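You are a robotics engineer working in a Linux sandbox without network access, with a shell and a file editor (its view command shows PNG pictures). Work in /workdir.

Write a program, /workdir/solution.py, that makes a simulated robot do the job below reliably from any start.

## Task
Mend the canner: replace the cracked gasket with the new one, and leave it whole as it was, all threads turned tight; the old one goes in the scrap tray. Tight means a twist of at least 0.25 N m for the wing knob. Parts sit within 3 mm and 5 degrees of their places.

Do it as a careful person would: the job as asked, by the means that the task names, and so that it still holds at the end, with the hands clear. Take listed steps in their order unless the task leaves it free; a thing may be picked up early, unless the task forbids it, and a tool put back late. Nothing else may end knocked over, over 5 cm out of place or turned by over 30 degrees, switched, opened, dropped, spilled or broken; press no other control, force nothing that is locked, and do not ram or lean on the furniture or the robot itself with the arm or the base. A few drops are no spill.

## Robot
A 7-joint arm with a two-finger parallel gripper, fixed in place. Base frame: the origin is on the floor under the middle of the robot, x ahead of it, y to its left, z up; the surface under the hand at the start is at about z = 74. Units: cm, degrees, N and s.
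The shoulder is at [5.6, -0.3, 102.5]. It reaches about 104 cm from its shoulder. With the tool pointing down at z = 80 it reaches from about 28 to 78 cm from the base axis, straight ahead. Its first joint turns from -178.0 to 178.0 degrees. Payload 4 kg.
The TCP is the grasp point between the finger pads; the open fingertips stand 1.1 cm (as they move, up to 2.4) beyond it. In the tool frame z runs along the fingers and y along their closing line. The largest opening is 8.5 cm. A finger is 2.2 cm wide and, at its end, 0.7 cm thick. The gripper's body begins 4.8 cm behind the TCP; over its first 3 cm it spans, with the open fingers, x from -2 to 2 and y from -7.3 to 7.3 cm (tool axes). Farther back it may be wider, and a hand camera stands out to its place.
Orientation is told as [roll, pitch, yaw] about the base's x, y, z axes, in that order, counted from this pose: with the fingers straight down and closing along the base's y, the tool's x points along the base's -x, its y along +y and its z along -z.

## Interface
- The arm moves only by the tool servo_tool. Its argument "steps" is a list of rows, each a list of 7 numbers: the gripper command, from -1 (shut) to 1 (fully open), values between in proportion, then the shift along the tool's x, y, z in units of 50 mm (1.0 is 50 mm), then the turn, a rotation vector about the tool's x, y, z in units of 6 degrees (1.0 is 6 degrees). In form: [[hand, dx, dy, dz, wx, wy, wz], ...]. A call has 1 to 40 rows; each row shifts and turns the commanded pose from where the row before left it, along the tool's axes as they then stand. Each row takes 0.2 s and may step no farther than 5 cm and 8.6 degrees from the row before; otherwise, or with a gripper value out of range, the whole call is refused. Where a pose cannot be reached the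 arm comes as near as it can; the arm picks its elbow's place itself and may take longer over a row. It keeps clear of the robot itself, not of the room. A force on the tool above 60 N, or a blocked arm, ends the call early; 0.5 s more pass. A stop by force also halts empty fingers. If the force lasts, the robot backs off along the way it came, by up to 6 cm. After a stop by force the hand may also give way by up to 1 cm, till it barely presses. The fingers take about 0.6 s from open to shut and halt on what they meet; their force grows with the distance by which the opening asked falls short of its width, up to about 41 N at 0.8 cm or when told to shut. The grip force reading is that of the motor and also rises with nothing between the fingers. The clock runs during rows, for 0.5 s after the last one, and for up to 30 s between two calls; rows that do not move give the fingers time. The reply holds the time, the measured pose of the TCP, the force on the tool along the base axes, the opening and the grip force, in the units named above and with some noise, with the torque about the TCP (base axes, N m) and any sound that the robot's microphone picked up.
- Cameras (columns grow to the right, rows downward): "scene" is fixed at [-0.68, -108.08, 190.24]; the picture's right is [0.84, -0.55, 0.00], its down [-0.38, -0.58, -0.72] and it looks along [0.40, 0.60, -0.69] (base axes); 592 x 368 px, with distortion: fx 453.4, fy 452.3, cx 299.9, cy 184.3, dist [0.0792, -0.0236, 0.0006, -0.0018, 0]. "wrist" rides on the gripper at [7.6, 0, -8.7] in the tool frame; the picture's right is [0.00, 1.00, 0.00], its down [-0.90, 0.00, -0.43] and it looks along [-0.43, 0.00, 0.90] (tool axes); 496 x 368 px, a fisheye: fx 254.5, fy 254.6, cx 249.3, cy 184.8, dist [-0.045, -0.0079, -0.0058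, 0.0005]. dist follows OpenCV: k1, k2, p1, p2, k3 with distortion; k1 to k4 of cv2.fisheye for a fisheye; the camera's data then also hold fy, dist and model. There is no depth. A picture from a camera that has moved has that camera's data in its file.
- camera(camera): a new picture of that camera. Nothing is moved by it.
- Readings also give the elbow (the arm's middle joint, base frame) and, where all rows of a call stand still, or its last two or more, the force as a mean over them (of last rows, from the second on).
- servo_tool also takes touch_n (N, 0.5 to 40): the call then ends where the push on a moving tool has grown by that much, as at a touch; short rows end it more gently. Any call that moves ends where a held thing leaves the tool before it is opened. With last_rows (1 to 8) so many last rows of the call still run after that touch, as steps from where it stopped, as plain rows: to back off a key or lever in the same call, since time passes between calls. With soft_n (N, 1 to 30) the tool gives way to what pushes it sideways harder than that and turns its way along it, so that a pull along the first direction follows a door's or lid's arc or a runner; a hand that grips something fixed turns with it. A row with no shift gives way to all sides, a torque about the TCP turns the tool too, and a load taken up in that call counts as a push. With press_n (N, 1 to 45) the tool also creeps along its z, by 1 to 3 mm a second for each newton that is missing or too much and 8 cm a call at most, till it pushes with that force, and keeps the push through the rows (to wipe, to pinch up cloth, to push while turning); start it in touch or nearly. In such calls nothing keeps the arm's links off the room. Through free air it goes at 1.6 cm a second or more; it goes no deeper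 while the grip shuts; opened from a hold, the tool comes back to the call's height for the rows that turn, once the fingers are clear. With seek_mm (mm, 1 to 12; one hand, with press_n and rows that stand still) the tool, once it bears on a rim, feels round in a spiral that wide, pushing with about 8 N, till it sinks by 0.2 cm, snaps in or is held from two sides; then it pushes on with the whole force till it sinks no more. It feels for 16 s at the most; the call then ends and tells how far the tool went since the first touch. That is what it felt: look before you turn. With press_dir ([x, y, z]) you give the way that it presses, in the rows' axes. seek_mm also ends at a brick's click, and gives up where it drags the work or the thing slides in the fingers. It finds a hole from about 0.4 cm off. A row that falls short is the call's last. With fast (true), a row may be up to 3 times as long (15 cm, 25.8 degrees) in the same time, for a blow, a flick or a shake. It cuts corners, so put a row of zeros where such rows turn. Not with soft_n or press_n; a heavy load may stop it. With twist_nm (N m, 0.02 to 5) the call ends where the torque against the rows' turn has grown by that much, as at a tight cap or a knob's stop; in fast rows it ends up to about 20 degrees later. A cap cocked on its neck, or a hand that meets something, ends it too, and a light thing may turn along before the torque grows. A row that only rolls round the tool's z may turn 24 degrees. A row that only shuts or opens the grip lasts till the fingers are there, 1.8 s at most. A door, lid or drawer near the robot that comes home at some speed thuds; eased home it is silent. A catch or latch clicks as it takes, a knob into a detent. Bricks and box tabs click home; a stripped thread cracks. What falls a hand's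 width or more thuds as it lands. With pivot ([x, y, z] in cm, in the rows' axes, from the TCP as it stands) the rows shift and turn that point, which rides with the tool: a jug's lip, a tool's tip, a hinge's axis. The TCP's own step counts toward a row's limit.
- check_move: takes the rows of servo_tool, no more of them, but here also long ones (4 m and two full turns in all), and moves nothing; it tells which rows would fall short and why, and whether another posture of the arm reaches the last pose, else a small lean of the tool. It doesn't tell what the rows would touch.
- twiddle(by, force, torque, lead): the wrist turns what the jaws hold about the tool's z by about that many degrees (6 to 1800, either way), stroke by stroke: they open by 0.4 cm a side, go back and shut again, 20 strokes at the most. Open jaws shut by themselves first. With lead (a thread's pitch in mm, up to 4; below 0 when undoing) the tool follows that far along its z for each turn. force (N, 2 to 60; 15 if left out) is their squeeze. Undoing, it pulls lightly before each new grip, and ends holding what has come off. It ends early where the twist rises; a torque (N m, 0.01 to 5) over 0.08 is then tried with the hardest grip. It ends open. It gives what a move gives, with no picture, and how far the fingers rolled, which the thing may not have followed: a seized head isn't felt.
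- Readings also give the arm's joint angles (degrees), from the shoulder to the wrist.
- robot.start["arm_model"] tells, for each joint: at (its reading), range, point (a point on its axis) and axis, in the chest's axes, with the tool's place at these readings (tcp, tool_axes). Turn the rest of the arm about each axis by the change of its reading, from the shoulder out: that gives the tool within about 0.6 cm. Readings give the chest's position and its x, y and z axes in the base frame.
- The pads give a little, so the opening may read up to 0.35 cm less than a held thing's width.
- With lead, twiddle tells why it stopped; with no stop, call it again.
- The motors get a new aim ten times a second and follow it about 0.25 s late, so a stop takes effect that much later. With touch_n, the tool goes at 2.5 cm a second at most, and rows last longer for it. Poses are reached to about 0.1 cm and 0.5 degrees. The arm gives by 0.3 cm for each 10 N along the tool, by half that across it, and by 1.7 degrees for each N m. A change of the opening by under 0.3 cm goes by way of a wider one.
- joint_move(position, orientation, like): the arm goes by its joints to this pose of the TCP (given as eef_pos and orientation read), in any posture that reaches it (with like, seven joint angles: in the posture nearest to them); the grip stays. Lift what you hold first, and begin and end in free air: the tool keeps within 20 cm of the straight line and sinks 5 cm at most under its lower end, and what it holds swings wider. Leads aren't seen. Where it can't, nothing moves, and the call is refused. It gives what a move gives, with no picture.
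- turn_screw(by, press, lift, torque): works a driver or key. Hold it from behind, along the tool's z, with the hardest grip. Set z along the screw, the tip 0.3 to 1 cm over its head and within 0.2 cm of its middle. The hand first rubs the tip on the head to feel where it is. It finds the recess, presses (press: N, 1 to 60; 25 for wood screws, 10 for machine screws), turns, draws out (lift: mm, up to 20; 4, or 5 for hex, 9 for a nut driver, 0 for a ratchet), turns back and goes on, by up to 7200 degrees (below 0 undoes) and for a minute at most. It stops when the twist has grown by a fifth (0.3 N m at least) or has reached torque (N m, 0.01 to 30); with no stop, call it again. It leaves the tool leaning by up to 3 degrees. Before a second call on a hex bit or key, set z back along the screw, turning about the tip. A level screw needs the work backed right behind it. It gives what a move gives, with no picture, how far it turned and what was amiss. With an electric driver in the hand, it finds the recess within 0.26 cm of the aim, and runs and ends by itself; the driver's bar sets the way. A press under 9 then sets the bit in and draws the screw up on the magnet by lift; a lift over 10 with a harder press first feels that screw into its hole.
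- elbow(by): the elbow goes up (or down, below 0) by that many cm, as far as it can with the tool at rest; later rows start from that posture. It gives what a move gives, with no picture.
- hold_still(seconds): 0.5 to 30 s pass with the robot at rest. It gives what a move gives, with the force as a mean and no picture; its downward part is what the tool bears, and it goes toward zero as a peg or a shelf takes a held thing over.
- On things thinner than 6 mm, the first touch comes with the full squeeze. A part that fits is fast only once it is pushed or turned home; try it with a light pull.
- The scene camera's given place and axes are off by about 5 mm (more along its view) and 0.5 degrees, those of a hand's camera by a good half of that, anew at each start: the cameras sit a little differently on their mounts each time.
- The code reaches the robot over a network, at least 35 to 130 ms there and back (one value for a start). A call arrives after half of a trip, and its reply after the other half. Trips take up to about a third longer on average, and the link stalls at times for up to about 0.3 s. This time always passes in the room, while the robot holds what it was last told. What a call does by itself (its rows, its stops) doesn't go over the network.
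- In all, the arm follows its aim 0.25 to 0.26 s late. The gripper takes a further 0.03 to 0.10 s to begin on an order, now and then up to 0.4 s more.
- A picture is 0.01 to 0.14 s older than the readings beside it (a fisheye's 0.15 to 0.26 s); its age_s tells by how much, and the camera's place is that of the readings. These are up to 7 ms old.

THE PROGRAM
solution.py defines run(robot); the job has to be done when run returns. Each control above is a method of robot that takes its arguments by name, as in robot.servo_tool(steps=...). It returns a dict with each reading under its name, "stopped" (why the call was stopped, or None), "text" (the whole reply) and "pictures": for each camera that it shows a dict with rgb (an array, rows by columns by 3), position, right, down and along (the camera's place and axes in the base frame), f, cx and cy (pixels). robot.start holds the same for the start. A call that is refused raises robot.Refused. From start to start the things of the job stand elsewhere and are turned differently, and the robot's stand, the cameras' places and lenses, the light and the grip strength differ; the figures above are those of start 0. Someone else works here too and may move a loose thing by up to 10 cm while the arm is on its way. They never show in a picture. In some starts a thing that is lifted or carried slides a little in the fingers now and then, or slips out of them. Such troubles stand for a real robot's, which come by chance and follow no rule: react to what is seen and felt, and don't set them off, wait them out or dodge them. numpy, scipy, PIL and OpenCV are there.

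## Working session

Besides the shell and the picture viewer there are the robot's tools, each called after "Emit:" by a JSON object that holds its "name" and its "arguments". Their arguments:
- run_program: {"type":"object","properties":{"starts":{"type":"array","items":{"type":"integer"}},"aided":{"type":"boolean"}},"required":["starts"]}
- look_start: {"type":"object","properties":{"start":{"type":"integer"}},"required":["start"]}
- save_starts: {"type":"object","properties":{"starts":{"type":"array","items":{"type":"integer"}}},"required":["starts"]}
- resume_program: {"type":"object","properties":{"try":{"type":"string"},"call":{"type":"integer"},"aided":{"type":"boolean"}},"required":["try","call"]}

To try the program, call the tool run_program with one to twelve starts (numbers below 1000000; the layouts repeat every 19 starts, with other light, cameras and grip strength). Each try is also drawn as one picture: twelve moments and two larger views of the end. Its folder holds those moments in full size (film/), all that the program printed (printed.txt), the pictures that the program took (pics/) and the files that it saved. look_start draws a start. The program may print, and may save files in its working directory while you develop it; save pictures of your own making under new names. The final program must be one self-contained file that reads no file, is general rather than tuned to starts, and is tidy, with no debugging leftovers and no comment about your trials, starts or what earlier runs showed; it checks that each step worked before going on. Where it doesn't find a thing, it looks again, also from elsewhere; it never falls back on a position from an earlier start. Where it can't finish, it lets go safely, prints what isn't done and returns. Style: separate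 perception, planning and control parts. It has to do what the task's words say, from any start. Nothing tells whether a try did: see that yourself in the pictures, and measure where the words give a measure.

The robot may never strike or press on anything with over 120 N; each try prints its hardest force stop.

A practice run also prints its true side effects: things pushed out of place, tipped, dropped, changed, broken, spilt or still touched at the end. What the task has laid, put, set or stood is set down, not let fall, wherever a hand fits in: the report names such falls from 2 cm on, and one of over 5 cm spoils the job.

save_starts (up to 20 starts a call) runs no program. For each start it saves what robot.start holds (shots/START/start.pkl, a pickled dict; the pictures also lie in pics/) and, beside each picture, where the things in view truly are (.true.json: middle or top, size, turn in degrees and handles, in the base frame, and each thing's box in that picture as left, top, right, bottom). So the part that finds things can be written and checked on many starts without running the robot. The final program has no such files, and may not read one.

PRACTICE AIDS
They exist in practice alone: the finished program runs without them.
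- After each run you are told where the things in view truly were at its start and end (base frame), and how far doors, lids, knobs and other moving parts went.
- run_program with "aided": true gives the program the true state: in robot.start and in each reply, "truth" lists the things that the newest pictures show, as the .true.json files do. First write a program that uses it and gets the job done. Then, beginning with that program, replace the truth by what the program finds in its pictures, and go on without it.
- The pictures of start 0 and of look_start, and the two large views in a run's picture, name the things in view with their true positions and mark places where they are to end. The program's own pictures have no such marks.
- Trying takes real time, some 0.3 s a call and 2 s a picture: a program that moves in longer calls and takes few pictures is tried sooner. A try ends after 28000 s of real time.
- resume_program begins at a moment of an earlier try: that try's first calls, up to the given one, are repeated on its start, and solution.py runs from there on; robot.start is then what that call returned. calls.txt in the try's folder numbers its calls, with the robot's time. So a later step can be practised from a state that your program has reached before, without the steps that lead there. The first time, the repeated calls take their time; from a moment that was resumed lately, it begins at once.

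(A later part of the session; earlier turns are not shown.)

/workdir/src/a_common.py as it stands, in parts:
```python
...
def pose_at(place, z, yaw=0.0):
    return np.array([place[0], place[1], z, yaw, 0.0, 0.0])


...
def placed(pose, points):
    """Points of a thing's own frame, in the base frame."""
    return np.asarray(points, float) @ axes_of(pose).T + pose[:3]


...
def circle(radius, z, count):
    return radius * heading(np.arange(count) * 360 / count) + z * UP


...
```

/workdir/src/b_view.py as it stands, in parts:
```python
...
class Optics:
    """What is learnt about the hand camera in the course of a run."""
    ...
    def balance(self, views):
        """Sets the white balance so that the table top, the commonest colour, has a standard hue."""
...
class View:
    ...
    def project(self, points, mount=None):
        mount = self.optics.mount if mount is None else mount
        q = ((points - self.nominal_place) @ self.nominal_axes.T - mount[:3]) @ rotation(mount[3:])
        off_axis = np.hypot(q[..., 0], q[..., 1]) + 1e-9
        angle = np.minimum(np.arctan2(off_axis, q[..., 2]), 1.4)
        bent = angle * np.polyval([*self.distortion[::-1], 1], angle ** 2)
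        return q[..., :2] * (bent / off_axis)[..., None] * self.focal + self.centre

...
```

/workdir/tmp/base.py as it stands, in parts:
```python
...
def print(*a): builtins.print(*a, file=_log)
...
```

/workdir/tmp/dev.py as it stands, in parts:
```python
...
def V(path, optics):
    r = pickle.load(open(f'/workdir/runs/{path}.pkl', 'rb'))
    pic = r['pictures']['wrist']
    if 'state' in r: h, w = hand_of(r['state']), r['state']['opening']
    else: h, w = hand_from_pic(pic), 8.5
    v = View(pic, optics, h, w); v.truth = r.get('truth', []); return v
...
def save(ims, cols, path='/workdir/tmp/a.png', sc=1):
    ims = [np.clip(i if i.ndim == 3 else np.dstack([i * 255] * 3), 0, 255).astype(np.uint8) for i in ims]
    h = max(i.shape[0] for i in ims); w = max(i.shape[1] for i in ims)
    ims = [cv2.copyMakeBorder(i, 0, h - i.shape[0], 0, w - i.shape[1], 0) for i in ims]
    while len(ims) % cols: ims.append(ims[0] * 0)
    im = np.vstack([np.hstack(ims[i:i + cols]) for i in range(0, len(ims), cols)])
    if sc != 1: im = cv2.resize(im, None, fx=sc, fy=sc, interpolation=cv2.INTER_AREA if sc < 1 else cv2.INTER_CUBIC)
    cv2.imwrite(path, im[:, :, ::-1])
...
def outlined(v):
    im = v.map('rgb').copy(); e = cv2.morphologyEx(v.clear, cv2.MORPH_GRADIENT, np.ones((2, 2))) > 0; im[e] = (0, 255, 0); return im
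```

```bash
cd /workdir; cat src/c_fit.py; cat src/d_things.py
```

```text
# =============================================================================
# Perception: finding things by their pattern and fitting their outlines
# =============================================================================

# Points of a thing, all at one height, where a colour class is expected (or isn't, if weight < 0).
Patch = namedtuple("Patch", "name points weight")
# Points of a thing's upper edge, their outward normals, and the height of the wall below them.
Outline = namedtuple("Outline", "points normals wall")
Fit = namedtuple("Fit", "pose support spread")


def search(views, pattern, z, centre, reach, yaws=(0,), cell=0.4):
    """The best place for a pattern within reach of a centre, and its score (at most 1)."""
    half = int(max(gap(p.points, (0, 0)).max() for p in pattern) / cell) + 2
    span = reach + half * cell
    grid = grid_of((centre[0] - span, centre[0] + span), (centre[1] - span, centre[1] + span), cell)
    layers = [top_view(views, p.name, grid, z + p.points[0, 2]) for p in pattern]
    places = grid[half:-half, half:-half]
    best = (-1.0, None)
    for yaw in yaws:
        score = 0
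        for patch, layer in zip(pattern, layers):
            cells = np.round(placed(pose_at((0, 0), 0, yaw), patch.points)[:, :2] / cell).astype(int) + half
            kernel = np.zeros((2 * half + 1, 2 * half + 1), np.float32)
            np.add.at(kernel, tuple(cells.T), patch.weight / len(cells))
            score = score + cv2.matchTemplate(layer, kernel, cv2.TM_CCORR)
        score = np.where(gap(places, centre) <= reach, score / sum(abs(p.weight) for p in pattern), -1)
        peak = np.unravel_index(score.argmax(), score.shape)
        if score[peak] > best[0]:
            best = (score[peak], pose_at(places[peak], z, yaw))
    return best[1], best[0]


def steps_along(profiles, width=3):
    """Means just before and just after each sample of the profiles."""
    total = np.cumsum(profiles, axis=1)
    means = (total[:, width:] - total[:, :-width]) / width
    return means[:, :-width], means[:, width:]


def metal_edge(view, pixels):
    """Strength of a step from bare metal to anything else."""
    inner, outer = steps_along(view.read(view.map("rgb"), pixels))
    light = inner.mean(axis=-1)
    change = outer - inner
    step = np.hypot(change.mean(axis=-1), 1.5 * (change[..., 2] - change[..., 0]))
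    neutral = ramp(np.abs(np.log((inner[..., 2] + 6) / (inner[..., 0] + 6))), 0.24, 0.14)
    before, after = steps_along(view.read(view.map("metal"), pixels), 3)
    return step / (light + 40) * neutral * ramp(light, 35, 60) * (0.25 + ramp(before - after, 0, 0.3))


def class_edge(name):
    """Strength of a step out of a colour class."""
    def strength(view, pixels):
        inner, outer = steps_along(view.read(cv2.GaussianBlur(view.map(name), (0, 0), 1.0), pixels))
        return inner - outer
    return strength


def match_edges(view, outline, pose, reach, edge):
    """Looks across the outline for edges. Returns model points, found pixels and directions."""
    world = placed(pose, outline.points)
    normals = outline.normals @ axes_of(pose).T
    sight = view.place - world
    wall_shows = (sight * normals).sum(axis=1) > 0.03 * sight[:, 2]
    points = outline.points - np.outer(wall_shows, UP) * (outline.wall or 0)
    world = placed(pose, points)
    pixels = view.project(world)
    along = view.project(world + 0.05 * np.cross(normals, UP)) - pixels
    across = np.stack([along[:, 1], -along[:, 0]], -1) / np.linalg.norm(along, axis=1)[:, None]
    scale = ((view.project(world + 0.05 * normals) - pixels) * across).sum(axis=1) / 0.05
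    across *= np.sign(scale)[:, None]
    limit = np.clip(np.abs(scale) * reach, 1.5, 20)
    offsets = np.arange(-np.ceil(limit.max()) - 2, np.ceil(limit.max()) + 2.1, 0.5)
    lines = pixels[:, None] + offsets[:, None] * across[:, None]
    sideways = across[:, None, ::-1] * [1, -1]
    strength = np.mean([edge(view, lines + s * sideways) for s in (-1, 0, 1)], axis=0)
    shifts = offsets[3:-3] + 0.25
    usable = (view.read(view.clear, lines)[:, 3:-3] > 0.99) & (np.abs(shifts) <= limit[:, None])
    strength = np.where(usable, strength * np.exp(-0.3 * (shifts / limit[:, None]) ** 2), 0)
    peak = np.clip(strength.argmax(axis=1), 1, len(shifts) - 2)
    left, top, right = (strength[np.arange(len(peak)), peak + k] for k in (-1, 0, 1))
    shift = shifts[peak] + np.clip(0.25 * (right - left) / np.maximum(2 * top - left - right, 1e-6), -0.5, 0.5)
    sought = view.shows(world) & (~wall_shows | (outline.wall is not None))
    found = sought & (top > 0.04) & (left > 0) & (right > 0)
    return points[found], (pixels + shift[:, None] * across)[found], across[found], sought.sum()


def fit_outline(views, outline, edge, guess, doubt, reaches=(0.9, 0.5, 0.25), mount_doubt=np.zeros(6)):
    """Fits a pose to the edges in the views. doubt is how far each figure of the guess may be off.

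    With mount_doubt the camera's mount is fitted as well, and updated.
    """
    optics = views[0].optics
    prior = np.concatenate([guess, optics.mount])
    scale = np.concatenate([doubt, mount_doubt])
    free = np.flatnonzero(scale)
    state = prior.copy()
    for reach in reaches:
        matches = [match_edges(v, outline, state[:6], reach, edge) for v in views]

        def errors(x):
            return np.concatenate([((v.project(placed(x[:6], points), x[6:]) - pixels) * across).sum(axis=1)
                                   for v, (points, pixels, across, _) in zip(views, matches)])

        for tolerance in np.array([10, 5, 3, 3, 3]) * max(reach, 0.2):
            error = errors(state)
            slopes = np.stack([(errors(state + 1e-3 * np.eye(12)[i]) - error) / 1e-3 for i in free], -1)
            weight = 1 / (1 + (error / tolerance) ** 2) ** 2
            normal = slopes.T @ (slopes * weight[:, None]) + np.diag(scale[free] ** -2.0)
            pull = slopes.T @ (weight * error) + (state - prior)[free] / scale[free] ** 2
            state[free] -= np.linalg.solve(normal, pull)
        optics.mount = state[6:].copy()
    spread = np.zeros(12)
    spread[free] = np.sqrt(np.diag(np.linalg.inv(normal)))
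    support = (np.abs(errors(state)) < 1.2).sum() / max(sum(m[3] for m in matches), 30)
    return Fit(state[:6], support, spread[:6])


# =============================================================================
# Perception: the things of the job
# =============================================================================

def about_studs(points):
    """The same points at each stud; x counts outward from the stud."""
    points = np.asarray(points, float) + [STUD_CIRCLE, 0, 0]
    return np.vstack([placed(pose_at((0, 0), 0, a), points) for a in STUD_ANGLES])


def between_lugs(points, margin):
    distance = np.min([np.abs(wrap(bearing(points) - a)) for a in STUD_ANGLES], axis=0)
    return points[distance > margin]


def lugged_outline(radius, z, lug_z, lug_radius=1.5, taper=15.0):
    """A disc with three tapered, round-ended lugs."""
    rim = between_lugs(circle(radius, z, 120), 13)
    normals = heading(np.linspace(taper - 90, 90 - taper, 15))
    points = lug_radius * normals
    for side, length in itertools.product((-1, 1), (0.3, 0.6, 0.9, 1.2, 1.5)):
        normal = heading(side * (90 - taper))
        points = np.vstack([points, lug_radius * normal + length * heading(side * (180 - taper))])
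        normals = np.vstack([normals, normal])
    return Outline(np.vstack([rim, about_studs(points + lug_z * UP)]),
                   np.vstack([heading(bearing(rim)), about_studs(normals) - about_studs(0 * normals)]), None)


def lugged_pattern(radius, z, lug_z):
    beside_lugs = [(0, 2.9, lug_z), (0, -2.9, lug_z), (2.3, 0, lug_z), (1.6, 1.9, lug_z), (1.6, -1.9, lug_z)]
    return [Patch("blue", circle(radius - 0.7, z, 60), -1.0),
            Patch("blue", between_lugs(circle(radius + 1.0, z, 60), 16), 1.0),
            Patch("blue", about_studs(circle(0.9, lug_z, 8)), -0.7),
            Patch("blue", about_studs(beside_lugs), 0.4)]


def ring_pattern(name):
    middle = circle(RING_RADIUS, RING_HEIGHT * 0.7, 90)
    return [Patch(name, middle, 1.0), Patch(name, middle * [1.16, 1.16, 1], -0.5), Patch(name, middle * [0.84, 0.84, 1], -0.5)]


LID_OUTLINE = lugged_outline(FLANGE_RADIUS, FLANGE_HEIGHT, FLANGE_HEIGHT)
POT_OUTLINE = lugged_outline(POT_RADIUS, 0, -POT_LUG_DROP)
RING_OUTLINE = Outline(np.vstack([circle(r, RING_HEIGHT, 120) for r in (RING_OUTER, RING_INNER)]),
                       np.vstack([circle(r, 0, 120) for r in (1, -1)]), RING_HEIGHT)

LID_PATTERN = lugged_pattern(FLANGE_RADIUS, FLANGE_HEIGHT, FLANGE_HEIGHT) + [
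    Patch("dark", box(np.linspace(-4, 4, 9), (-0.5, 0.5), (HANDLE_HEIGHT,)), 0.7),
    Patch("metal", box(np.linspace(-4, 4, 9), (-5, -7), (2.0,)), 0.4)]
POT_PATTERN = lugged_pattern(POT_RADIUS, 0, -POT_LUG_DROP)
```

```bash
cd /workdir; cat tmp/dev.py; cat tmp/base.py; cat tmp/t8.py
```

```text
import sys, glob, pickle, json, os, time
import numpy as np
np.set_printoptions(precision=2, suppress=True, linewidth=200)
G = {}
for f in sorted(glob.glob('/workdir/src/[a-e]_*.py')): exec(compile(open(f).read(), f, 'exec'), G)
globals().update({k: v for k, v in G.items() if not k.startswith('__')})
def hand_of(s):
    R = Rotation.from_euler('xyz', s['orientation'], degrees=True).as_matrix()
    return pose_of(s['eef_pos'], R, 180)
def V(path, optics):
    r = pickle.load(open(f'/workdir/runs/{path}.pkl', 'rb'))
    pic = r['pictures']['wrist']
    if 'state' in r: h, w = hand_of(r['state']), r['state']['opening']
    else: h, w = hand_from_pic(pic), 8.5
    v = View(pic, optics, h, w); v.truth = r.get('truth', []); return v
def hand_from_pic(pic):
    A = np.array([pic['right'], pic['down'], pic['along']]); T = np.array([[0, 1, 0], [-0.9032, 0, -0.4293], [-0.4293, 0, 0.9032]])
    R = Rotation.from_matrix(A.T @ T).as_matrix()
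    return pose_of(np.array(pic['position']) - R @ [7.6, 0, -8.7], R @ TOOL_DOWN, 180)
def tr(v, name):
    return [np.array([*t['centre'], t['yaw']]) for t in v.truth if t['name'] == name]
def save(ims, cols, path='/workdir/tmp/a.png', sc=1):
    ims = [np.clip(i if i.ndim == 3 else np.dstack([i * 255] * 3), 0, 255).astype(np.uint8) for i in ims]
    h = max(i.shape[0] for i in ims); w = max(i.shape[1] for i in ims)
    ims = [cv2.copyMakeBorder(i, 0, h - i.shape[0], 0, w - i.shape[1], 0) for i in ims]
    while len(ims) % cols: ims.append(ims[0] * 0)
    im = np.vstack([np.hstack(ims[i:i + cols]) for i in range(0, len(ims), cols)])
    if sc != 1: im = cv2.resize(im, None, fx=sc, fy=sc, interpolation=cv2.INTER_AREA if sc < 1 else cv2.INTER_CUBIC)
    cv2.imwrite(path, im[:, :, ::-1])
def classes(v):
    im = np.dstack([v.map('red') * 255 + v.map('yellow') * 230 + v.map('metal') * 170, v.map('yellow') * 230 + v.map('metal') * 170 + v.map('dark') * 60, v.map('blue') * 220 + v.map('metal') * 170])
    return im * (0.4 + 0.6 * v.clear[..., None])
def outlined(v):
    im = v.map('rgb').copy(); e = cv2.morphologyEx(v.clear, cv2.MORPH_GRADIENT, np.ones((2, 2))) > 0; im[e] = (0, 255, 0); return im
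import numpy as np, cv2, pickle, os, time
from scipy.spatial.transform import Rotation as Rot
R0 = np.diag([-1.0, 1.0, -1.0])
def rot_of(ori): return Rot.from_euler('xyz', ori, degrees=True).as_matrix() @ R0
def ori_of(R): return Rot.from_matrix(R @ R0.T).as_euler('xyz', degrees=True)
def rz(a): return Rot.from_euler('z', a, degrees=True).as_matrix()
def ry(a): return Rot.from_euler('y', a, degrees=True).as_matrix()
def rx(a): return Rot.from_euler('x', a, degrees=True).as_matrix()
def az(p): return np.degrees(np.arctan2(p[1], p[0] - 6))
def wrap(a, m=360): return (a + m / 2) % m - m / 2
def u(a): return np.array([np.cos(np.radians(a)), np.sin(np.radians(a)), 0])
Z = np.array([0, 0, 1.0])
def brief(r):
    skip = ('text', 'truth', 'pictures', 'chest position', 'chest axes', 'elbow', "joints allow a turn about the tool's z of")
    ab = {'clock':'t','eef_pos':'p','orientation':'o','wrist_force':'F','mean force':'mF','ft_torque':'T','opening':'w','finger_force':'g'}
    return ' '.join(f'{ab.get(k,k)}={str(v).replace(", ",",")[:70]}' for k, v in r.items() if k not in skip + ('joint angles', 'stops so far', 'taken') and not k.startswith('stopped in') and v is not None)
import builtins
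_log = open('log.txt', 'w', buffering=1)
def print(*a): builtins.print(*a, file=_log)
class Arm:
    def __init__(s, robot):
        s.r = robot; s.last = robot.start; s.grip = 1.0; s.n = 0
        if 'eef_pos' not in s.last: s.last = robot.hold_still(seconds=0.5)
        s.sync()
    def sync(s):
        s.cp = s.p; s.cR = s.R
    def call(s, name, **kw):
        r = getattr(s.r, name)(**kw)
        if 'eef_pos' in r: s.last = r
        s.n += 1
        print(s.n, name[:5], *[f'{k}={v}' for k, v in kw.items() if k != 'steps'], brief(r))
        return r
    @property
    def p(s): return np.array(s.last['eef_pos'], float)
    @property
    def R(s): return rot_of(s.last['orientation'])
    @property
    def yaw(s):
        g = s.last['joint angles'][6] + 180 + az(s.p)
        M = s.cR @ R0.T
        y = np.degrees(np.arctan2(M[1, 0] - M[0, 1], M[0, 0] + M[1, 1]))
        return g + wrap(y - g)
    def send(s, rows, **kw):
        for i in range(0, len(rows), 40):
            part = [[float(x) for x in r] for r in rows[i:i + 40]]
            s.call('servo_tool', steps=part, **kw)
            if s.last['stopped']:
                s.sync(); break
            for r in part:
                s.cp = s.cp + s.cR @ np.array(r[1:4]) * 5
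                s.cR = s.cR @ Rot.from_rotvec(np.array(r[4:]) * 6, degrees=True).as_matrix()
            if 'press_n' in kw or 'soft_n' in kw: s.sync()
        return s.last
    def rows(s, p1, yaw1, tilt1, grip, step=4.0, turn=8.0):
        p, R, yaw = s.cp, s.cR, s.yaw; out = []
        t0 = Rot.from_matrix(R @ (rz(yaw) @ R0).T).as_rotvec(degrees=True)
        t1 = np.array(tilt1, float); p1 = np.array(p1, float)
        n = max(1, int(np.ceil(max(np.linalg.norm(p1 - p) / step, np.hypot(yaw1 - yaw, np.linalg.norm(t1 - t0)) / turn))))
        for i in range(1, n + 1):
            f = i / n
            Rn = Rot.from_rotvec(t0 + f * (t1 - t0), degrees=True).as_matrix() @ rz(yaw + f * (yaw1 - yaw)) @ R0
            out.append([grip, *(R.T @ (p1 - p) / n / 5), *(Rot.from_matrix(R.T @ Rn).as_rotvec(degrees=True) / 6)])
            R = Rn
        return out
    def go(s, p, yaw=None, tilt=(0, 0, 0), grip=None, step=4.0, turn=8.0, still=0, **kw):
        if grip is not None: s.grip = grip
        if yaw is None: yaw = s.yaw
        return s.send(s.rows(p, yaw, tilt, s.grip, step, turn) + [[s.grip, 0, 0, 0, 0, 0, 0]] * still, **kw)
    def settle(s, p, yaw, tol=0.08, tries=3):
        p = np.array(p, float); Rt = rz(yaw) @ R0
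        for i in range(tries):
            e = p - s.p
            if np.linalg.norm(e) < tol: break
            s.send([[s.grip, *(s.R.T @ e * 0.7 / 5), 0, 0, 0]])
    def hand(s, g, n=1):
        s.grip = g
        return s.send([[g, 0, 0, 0, 0, 0, 0]] * n)
    def look(s, cam='wrist', name=None):
        r = s.call('camera', camera=cam)
        if name: pickle.dump(dict(r, state=s.last), open(name + '.pkl', 'wb'))
        return r
def truth(r, name):
    return [x for x in r['truth'] if x['name'] == name]
def show(r):
    for t in r['truth']: print('   ', t['name'], t.get('centre'), t.get('yaw'), t.get('tilt'), t.get('size'), t.get('foot_top_z'))
def gw(w): return w / 8.5 * 2 - 1

def near(r, p):
    return min(truth(r, 'wing knob'), key=lambda t: np.linalg.norm(np.array(t['centre'])[:2] - p[:2]))
def pk(r, p):
    t = near(r, p); print('      knob', t['centre'], t['yaw'], t['tilt'], t['foot_top_z'], 'pot', truth(r, 'canner pot')[0]['centre'], truth(r, 'canner pot')[0]['yaw'])
def shifts(a, pts):
    R = a.cR; p = a.cp; rows = []
    for q in pts:
        rows.append([a.grip, *map(float, R.T @ (q - p) / 5), 0, 0, 0]); p = q
    return rows
def roll(a, deg, per=24):
    n = int(np.ceil(abs(deg) / per))
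    return [[a.grip, 0, 0, 0, 0, 0, -deg / n / 6]] * n

def orbit(ang, yaw, d, hx=1.1, hy=0.75):
    """finger centre for which the nearest point of the finger lies at d in direction ang; ang runs with the arc length"""
    pts = []
    for k in range(4):
        c = np.array([hx * (1, -1, -1, 1)[k], hy * (1, 1, -1, -1)[k], 0])
        pts += [c + d * u(90 * k + t) for t in np.linspace(0, 90, 10)]
    pts = np.array(pts) @ rz(yaw).T
    an = np.degrees(np.arctan2(pts[:, 1], pts[:, 0]))
    r = np.interp(ang, an, np.hypot(pts[:, 0], pts[:, 1]), period=360)
    return r * u(ang)

def flat(p): return np.array([p[0], p[1], 0.0])
def pick_yaw(want, period, lo, hi, p):
    """want modulo period, as near as can be to the middle of lo..hi (relative to azimuth)"""
    mid = az(p) + (lo + hi) / 2
    return mid + wrap(want - mid, period)
def spin(a, kp, y, ang, z, turns, d=1.55, per=12):
    n = int(round(abs(turns) * per)); sg = np.sign(turns)
    pts = [kp + (z + 0.15 * turns * i / n) * Z + orbit(ang + 360 * turns * i / n, y, d) for i in range(1, n + 1)]
    a.send(shifts(a, pts))
def knob_off(a, k, park, tag, probe):
    kp = flat(k['centre']); y = pick_yaw(k['yaw'], 180, 30, 210, kp)
    a.go(kp + 102 * Z, y, grip=gw(3.8))
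    a.go(kp + 96 * Z, y); a.settle(kp + 96 * Z, y); a.look(name=tag + 'a')
    a.go(kp + 92.3 * Z, y, step=1)
    a.hand(-1)
    a.send(roll(a, 90, 15)); pk(a.last, kp)
    a.hand(gw(3.6))
    a.go(kp + 96 * Z); a.grip = -1
    a.send(roll(a, -90))
    kp = flat(near(a.last, kp)['centre'])
    ang = y + 67 + 110; z = 93.9
    a.go(kp + 96.0 * Z + orbit(ang, y, 1.55))
    a.go(kp + z * Z + orbit(ang, y, 1.55), step=1)
    turns = 5.75 - (67 - 36) / 360
    spin(a, kp, y, ang, z, turns); pk(a.last, kp)
    a.go(a.cp + 2.5 * Z)
    k = near(a.last, kp); kp = flat(k['centre']); y = pick_yaw(k['yaw'], 180, 10, 190, kp)
    a.go(kp + 97 * Z, y, grip=gw(3.8)); a.settle(kp + 97 * Z, y); a.look(name=tag + 'b')
    z = k['centre'][2] + 1.25
    a.go(kp + z * Z, y, step=1); a.settle(kp + z * Z, y, tries=1)
    a.hand(-1)
    if probe:
        for i in range(6):
            a.go(a.cp + 0.4 * Z, step=0.2, still=2); pk(a.last, kp)
            a.go(a.cp - 0.38 * Z, step=0.2)
            a.send(roll(a, 40, 20)); pk(a.last, kp)
    else:
        a.go(a.cp + 0.2 * Z); a.send(roll(a, 160, 20)); pk(a.last, kp)
    a.go(a.cp + 0.5 * Z, step=0.2, still=2); pk(a.last, kp)
    if a.last['mean force'][2] < -3: raise ValueError
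    park_knob(a, kp, park, tag)
def park_knob(a, kp, park, tag):
    a.go(a.cp + 3.5 * Z, step=1.5); a.look(name=tag + 'c')
    y = 270
    a.go(kp + 104 * Z)
    a.go(park + 104 * Z, y)
    a.go(park + 78.5 * Z, y)
    a.go(park + 76 * Z, y, step=0.4, touch_n=2); pk(a.last, park)
    a.hand(gw(3.8))
    a.go(park + 81 * Z); a.look(name=tag + 'd'); pk(a.last, park)
    a.go(park + 88 * Z, grip=1, still=1); a.look(name=tag + 'e')
    a.go(park + 104 * Z)
from dev import *
def draw(v, outline, pose, edge, sc=2):
    im = cv2.resize(np.clip(v.map('rgb'),0,255).astype(np.uint8), None, fx=sc, fy=sc, interpolation=cv2.INTER_CUBIC)
    pts, pix, acr, n = match_edges(v, outline, pose, 0.25, edge)
    e = ((v.project(placed(pose, pts)) - pix) * acr).sum(1)
    for p, k in zip(pix, e): cv2.circle(im, tuple(np.round(((p + 0.5) * sc - 0.5) * 16).astype(int)), 20, (0, 255, 0) if abs(k) < 0.6 else (255, 0, 0) if k > 0 else (255,255,0), -1, cv2.LINE_AA, 4)
    return im
if __name__ == '__main__':
    o = Optics(); o.balance([V('008_start22/s1', o), V('008_start22/s2', o)])
    vs = [V(f'009_start3/cal{i}', o) for i in range(3)]
    t=time.time(); p, s = search(vs, LID_PATTERN, LID_SEAT, (55, -5), 12, np.arange(0, 360, 4)); print(p, s, time.time()-t, tr(vs[0], 'cracked gasket'))
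    t=time.time(); f = fit_outline(vs, LID_OUTLINE, metal_edge, p, [2, 2, 0, 5, 0, 0], (0.9, 0.7, 0.5, 0.3, 0.2), np.array([.3, .3, .3, .4, .4, .4])); print(f, o.mount, time.time()-t)
    for v in vs: print(fit_outline([v], LID_OUTLINE, metal_edge, f.pose, [2, 2, 0, 5, 0, 0]))
    ims = [draw(v, LID_OUTLINE, f.pose, metal_edge) for v in vs]
    v = V('012_start3/l4', o); p, s = search([v], LID_PATTERN, TABLE, (60, 30), 12, np.arange(0, 360, 4)); f = fit_outline([v], LID_OUTLINE, metal_edge, p, [2, 2, 0.5, 5, 0, 0]); print(p, s, f)
    ims.append(draw(v, LID_OUTLINE, f.pose, metal_edge))
    save(ims, 2, sc=0.85)
```

View /workdir/start0/pics/000_scene.png

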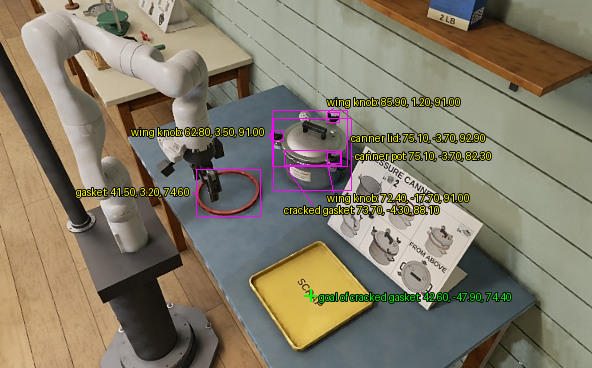

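```bash
cd /workdir/tmp; cat > t11.py <<'EOF'
from dev import *
o = Optics(); o.balance([V('008_start22/s1', o), V('008_start22/s2', o)])
names = ['009_start3/cal0','009_start3/k0a','014_start3/t0a','014_start3/t0b','014_start3/t0c','014_start3/t0d','014_start3/t1a','014_start3/t1c','010_start3/k0e']
save([outlined(V(n, o)) for n in names], 3)
for n in names:
    v = V(n, o); print(n, v.hand, v.opening)
EOF
python3 t11.py; ls ../runs/014_start3 ../runs/012_start3 ../runs/013_start3 ../runs/016_start5; cat ../shots/0/*.true.json | head -150 | tr -d ' \n' | cut -c1-3000
```

```text
009_start3/cal0 [ 57.24  -9.01 104.04  90.    -0.    -0.2 ] 8.52
009_start3/k0a [ 65.7    1.77  96.07 142.1   -0.26  -0.18] 3.75
014_start3/t0a [ 32.94 -25.88  81.02 268.    -0.1    0.  ] 3.85
014_start3/t0b [ 33.   -25.88  81.37 268.    -0.1   -0.1 ] 2.37
014_start3/t0c [ 44.5   -6.84  95.98 320.1    0.14   0.01] 2.37
014_start3/t0d [ 44.45  -6.83  94.01 320.1    0.14   0.01] 2.37
014_start3/t1a [ 33.04 -16.06  80.94 270.5   -0.1    0.1 ] 3.85
014_start3/t1c [ 65.97   1.84  95.98 332.3    0.05   0.09] 2.41
010_start3/k0e [ 34.09  -6.1   87.95 167.7    0.06   0.29] 8.5
../runs/012_start3:
calls.txt
film
film.png
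k1c.pkl
k1d.pkl
k1e.pkl
k2a.pkl
k2b.pkl
k2c.pkl
k2d.pkl
k2e.pkl
l0.pkl
l1.pkl
l2.pkl
l3.pkl
l4.pkl
log.txt
o0.pkl
o1.pkl
o2.pkl
pics
printed.txt
solution.py

../runs/013_start3:
calls.txt
film
film.png
g0.pkl
g1.pkl
g2.pkl
g2s.pkl
g3.pkl
g4.pkl
g5.pkl
log.txt
m0.pkl
m1.pkl
m2.pkl
m2s.pkl
m3.pkl
m4.pkl
n0.pkl
n1.pkl
n2.pkl
n3.pkl
n3s.pkl
n4.pkl
n5.pkl
n6.pkl
pics
printed.txt
solution.py

../runs/014_start3:
calls.txt
film
film.png
log.txt
pics
printed.txt
solution.py
t0a.pkl
t0b.pkl
t0c.pkl
t0d.pkl
t0e.pkl
t0f0.pkl
t0f1.pkl
t0f2.pkl
t0f3.pkl
t1a.pkl
t1b.pkl
t1c.pkl
t1d.pkl
t1e.pkl
t1f0.pkl
t1f1.pkl
t1f2.pkl
t1f3.pkl
t2a.pkl
t2b.pkl
t2c.pkl
t2d.pkl

../runs/016_start5:
a.pkl
b.pkl
c.pkl
calls.txt
d0.pkl
d1.pkl
d2.pkl
d3.pkl
e.pkl
film
film.png
log.txt
pics
printed.txt
solution.pycat: '../shots/0/*.true.json': No such file or directory
```

View /workdir/tmp/a.png

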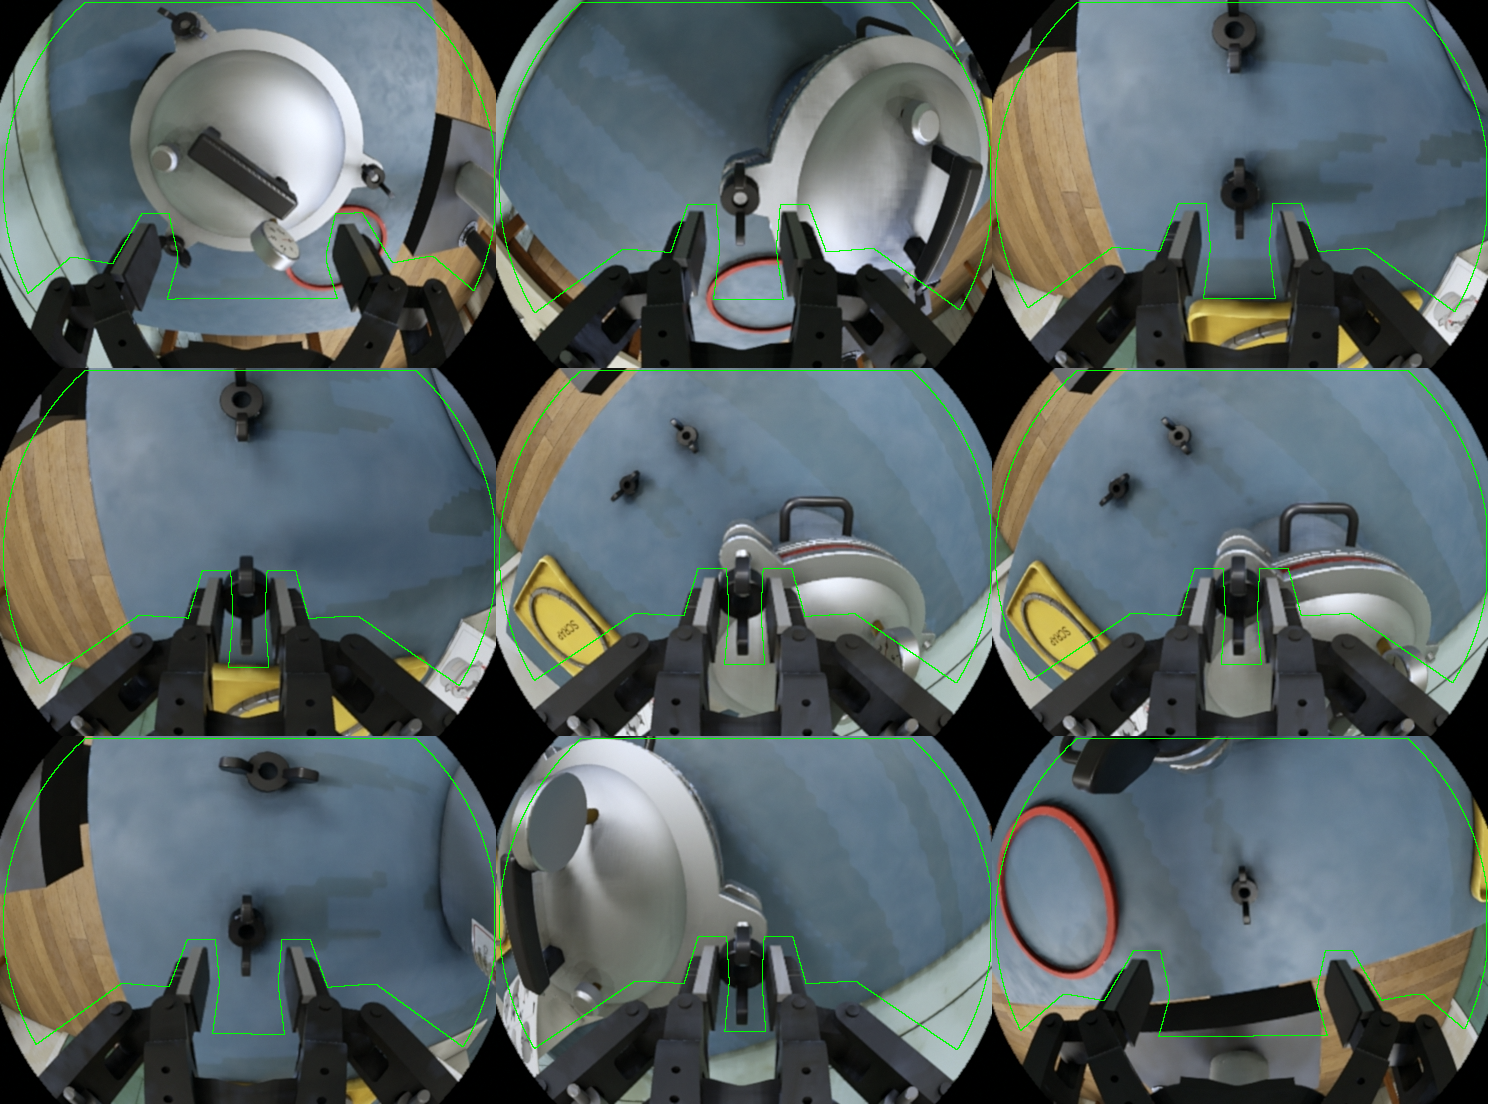

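```bash
cd /workdir/tmp; cat > t11.py <<'EOF'
from dev import *
o = Optics(); o.balance([V('008_start22/s1', o), V('008_start22/s2', o)]); o.mount=np.array([0.12,0.18,0.34,-0.06,0.2,-0.12])
def shapes(pose):
    hub = np.vstack([circle(HUB_RADIUS, z, 16) for z in (0, HUB_HEIGHT)])
    prof = [(0.8,0.4),(1.6,0.6),(2.3,1.3),(2.5,2.0),(2.3,2.6),(1.8,2.8),(1.2,2.5),(0.8,1.6)]
    ear = np.array([(x, y, z) for x, z in prof for y in (-0.3, 0.3)])
    return [placed(pose, s) for s in (hub, ear, ear*[-1,1,1])]
ims=[]
for n in ['009_start3/k0a','014_start3/t0a','014_start3/t1a','014_start3/t0b','014_start3/t0c','014_start3/t1c','010_start3/k0e','012_start3/k2d']:
    v = V(n, o)
    for t in v.truth:
        if t['name']!='wing knob': continue
        p = pose_at(t['centre'], t['foot_top_z'][0], t['yaw'])
        if np.linalg.norm(p[:3]-v.place)>22: continue
        c = v.project(p[:3]+1.4*UP)
        if not(0<c[0]<496 and 0<c[1]<368): continue
        print(n, t)
        sc=4; x0,y0 = c-60
        M = np.array([[sc,0,-sc*x0],[0,sc,-sc*y0]])
        im = cv2.warpAffine(np.clip(v.map('rgb')*1.5,0,255).astype(np.uint8), M, (480,480), flags=cv2.INTER_CUBIC)
        for s in shapes(p):
            q = cv2.convexHull(((v.project(s)-[x0,y0])*sc).astype(np.int32)); cv2.polylines(im,[q],True,(0,255,0),1)
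        ims.append(im)
save(ims[:12], 4, sc=0.8)
EOF
python3 t11.py
```

```text
009_start3/k0a {'name': 'wing knob', 'centre': [65.7, 1.9, 91.0], 'size': [5.0, 2.4, 2.8], 'yaw': -38.0, 'tilt': 0, 'foot_top_z': [89.6, 92.4]}
014_start3/t0a {'name': 'wing knob', 'centre': [33.0, -16.1, 75.4], 'size': [5.0, 2.4, 2.8], 'yaw': 90.0, 'tilt': 0, 'foot_top_z': [74.0, 76.8]}
014_start3/t0a {'name': 'wing knob', 'centre': [33.0, -25.9, 75.4], 'size': [5.0, 2.4, 2.8], 'yaw': 88.0, 'tilt': 0, 'foot_top_z': [74.0, 76.8]}
014_start3/t1a {'name': 'wing knob', 'centre': [34.0, -6.6, 75.4], 'size': [5.0, 2.4, 2.8], 'yaw': 173.0, 'tilt': 0, 'foot_top_z': [74.0, 76.8]}
014_start3/t1a {'name': 'wing knob', 'centre': [33.0, -16.1, 75.4], 'size': [5.0, 2.4, 2.8], 'yaw': 90.0, 'tilt': 0, 'foot_top_z': [74.0, 76.8]}
014_start3/t0b {'name': 'wing knob', 'centre': [33.0, -16.1, 75.4], 'size': [5.0, 2.4, 2.8], 'yaw': 90.0, 'tilt': 0, 'foot_top_z': [74.0, 76.8]}
014_start3/t0b {'name': 'wing knob', 'centre': [33.0, -25.8, 79.9], 'size': [5.0, 2.4, 2.8], 'yaw': 88.0, 'tilt': 0, 'foot_top_z': [78.5, 81.3]}
014_start3/t0c {'name': 'wing knob', 'centre': [44.4, -6.8, 94.5], 'size': [5.0, 2.4, 2.8], 'yaw': 140.0, 'tilt': 0, 'foot_top_z': [93.1, 95.9]}
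014_start3/t1c {'name': 'wing knob', 'centre': [66.0, 1.8, 94.6], 'size': [5.0, 2.4, 2.8], 'yaw': 151.0, 'tilt': 0, 'foot_top_z': [93.1, 96.0]}
012_start3/k2d {'name': 'wing knob', 'centre': [33.0, -16.1, 75.4], 'size': [5.0, 2.4, 2.8], 'yaw': 90.0, 'tilt': 0, 'foot_top_z': [74.0, 76.8]}
012_start3/k2d {'name': 'wing knob', 'centre': [33.0, -25.9, 75.4], 'size': [5.0, 2.4, 2.8], 'yaw': 88.0, 'tilt': 0, 'foot_top_z': [74.0, 76.8]}
```

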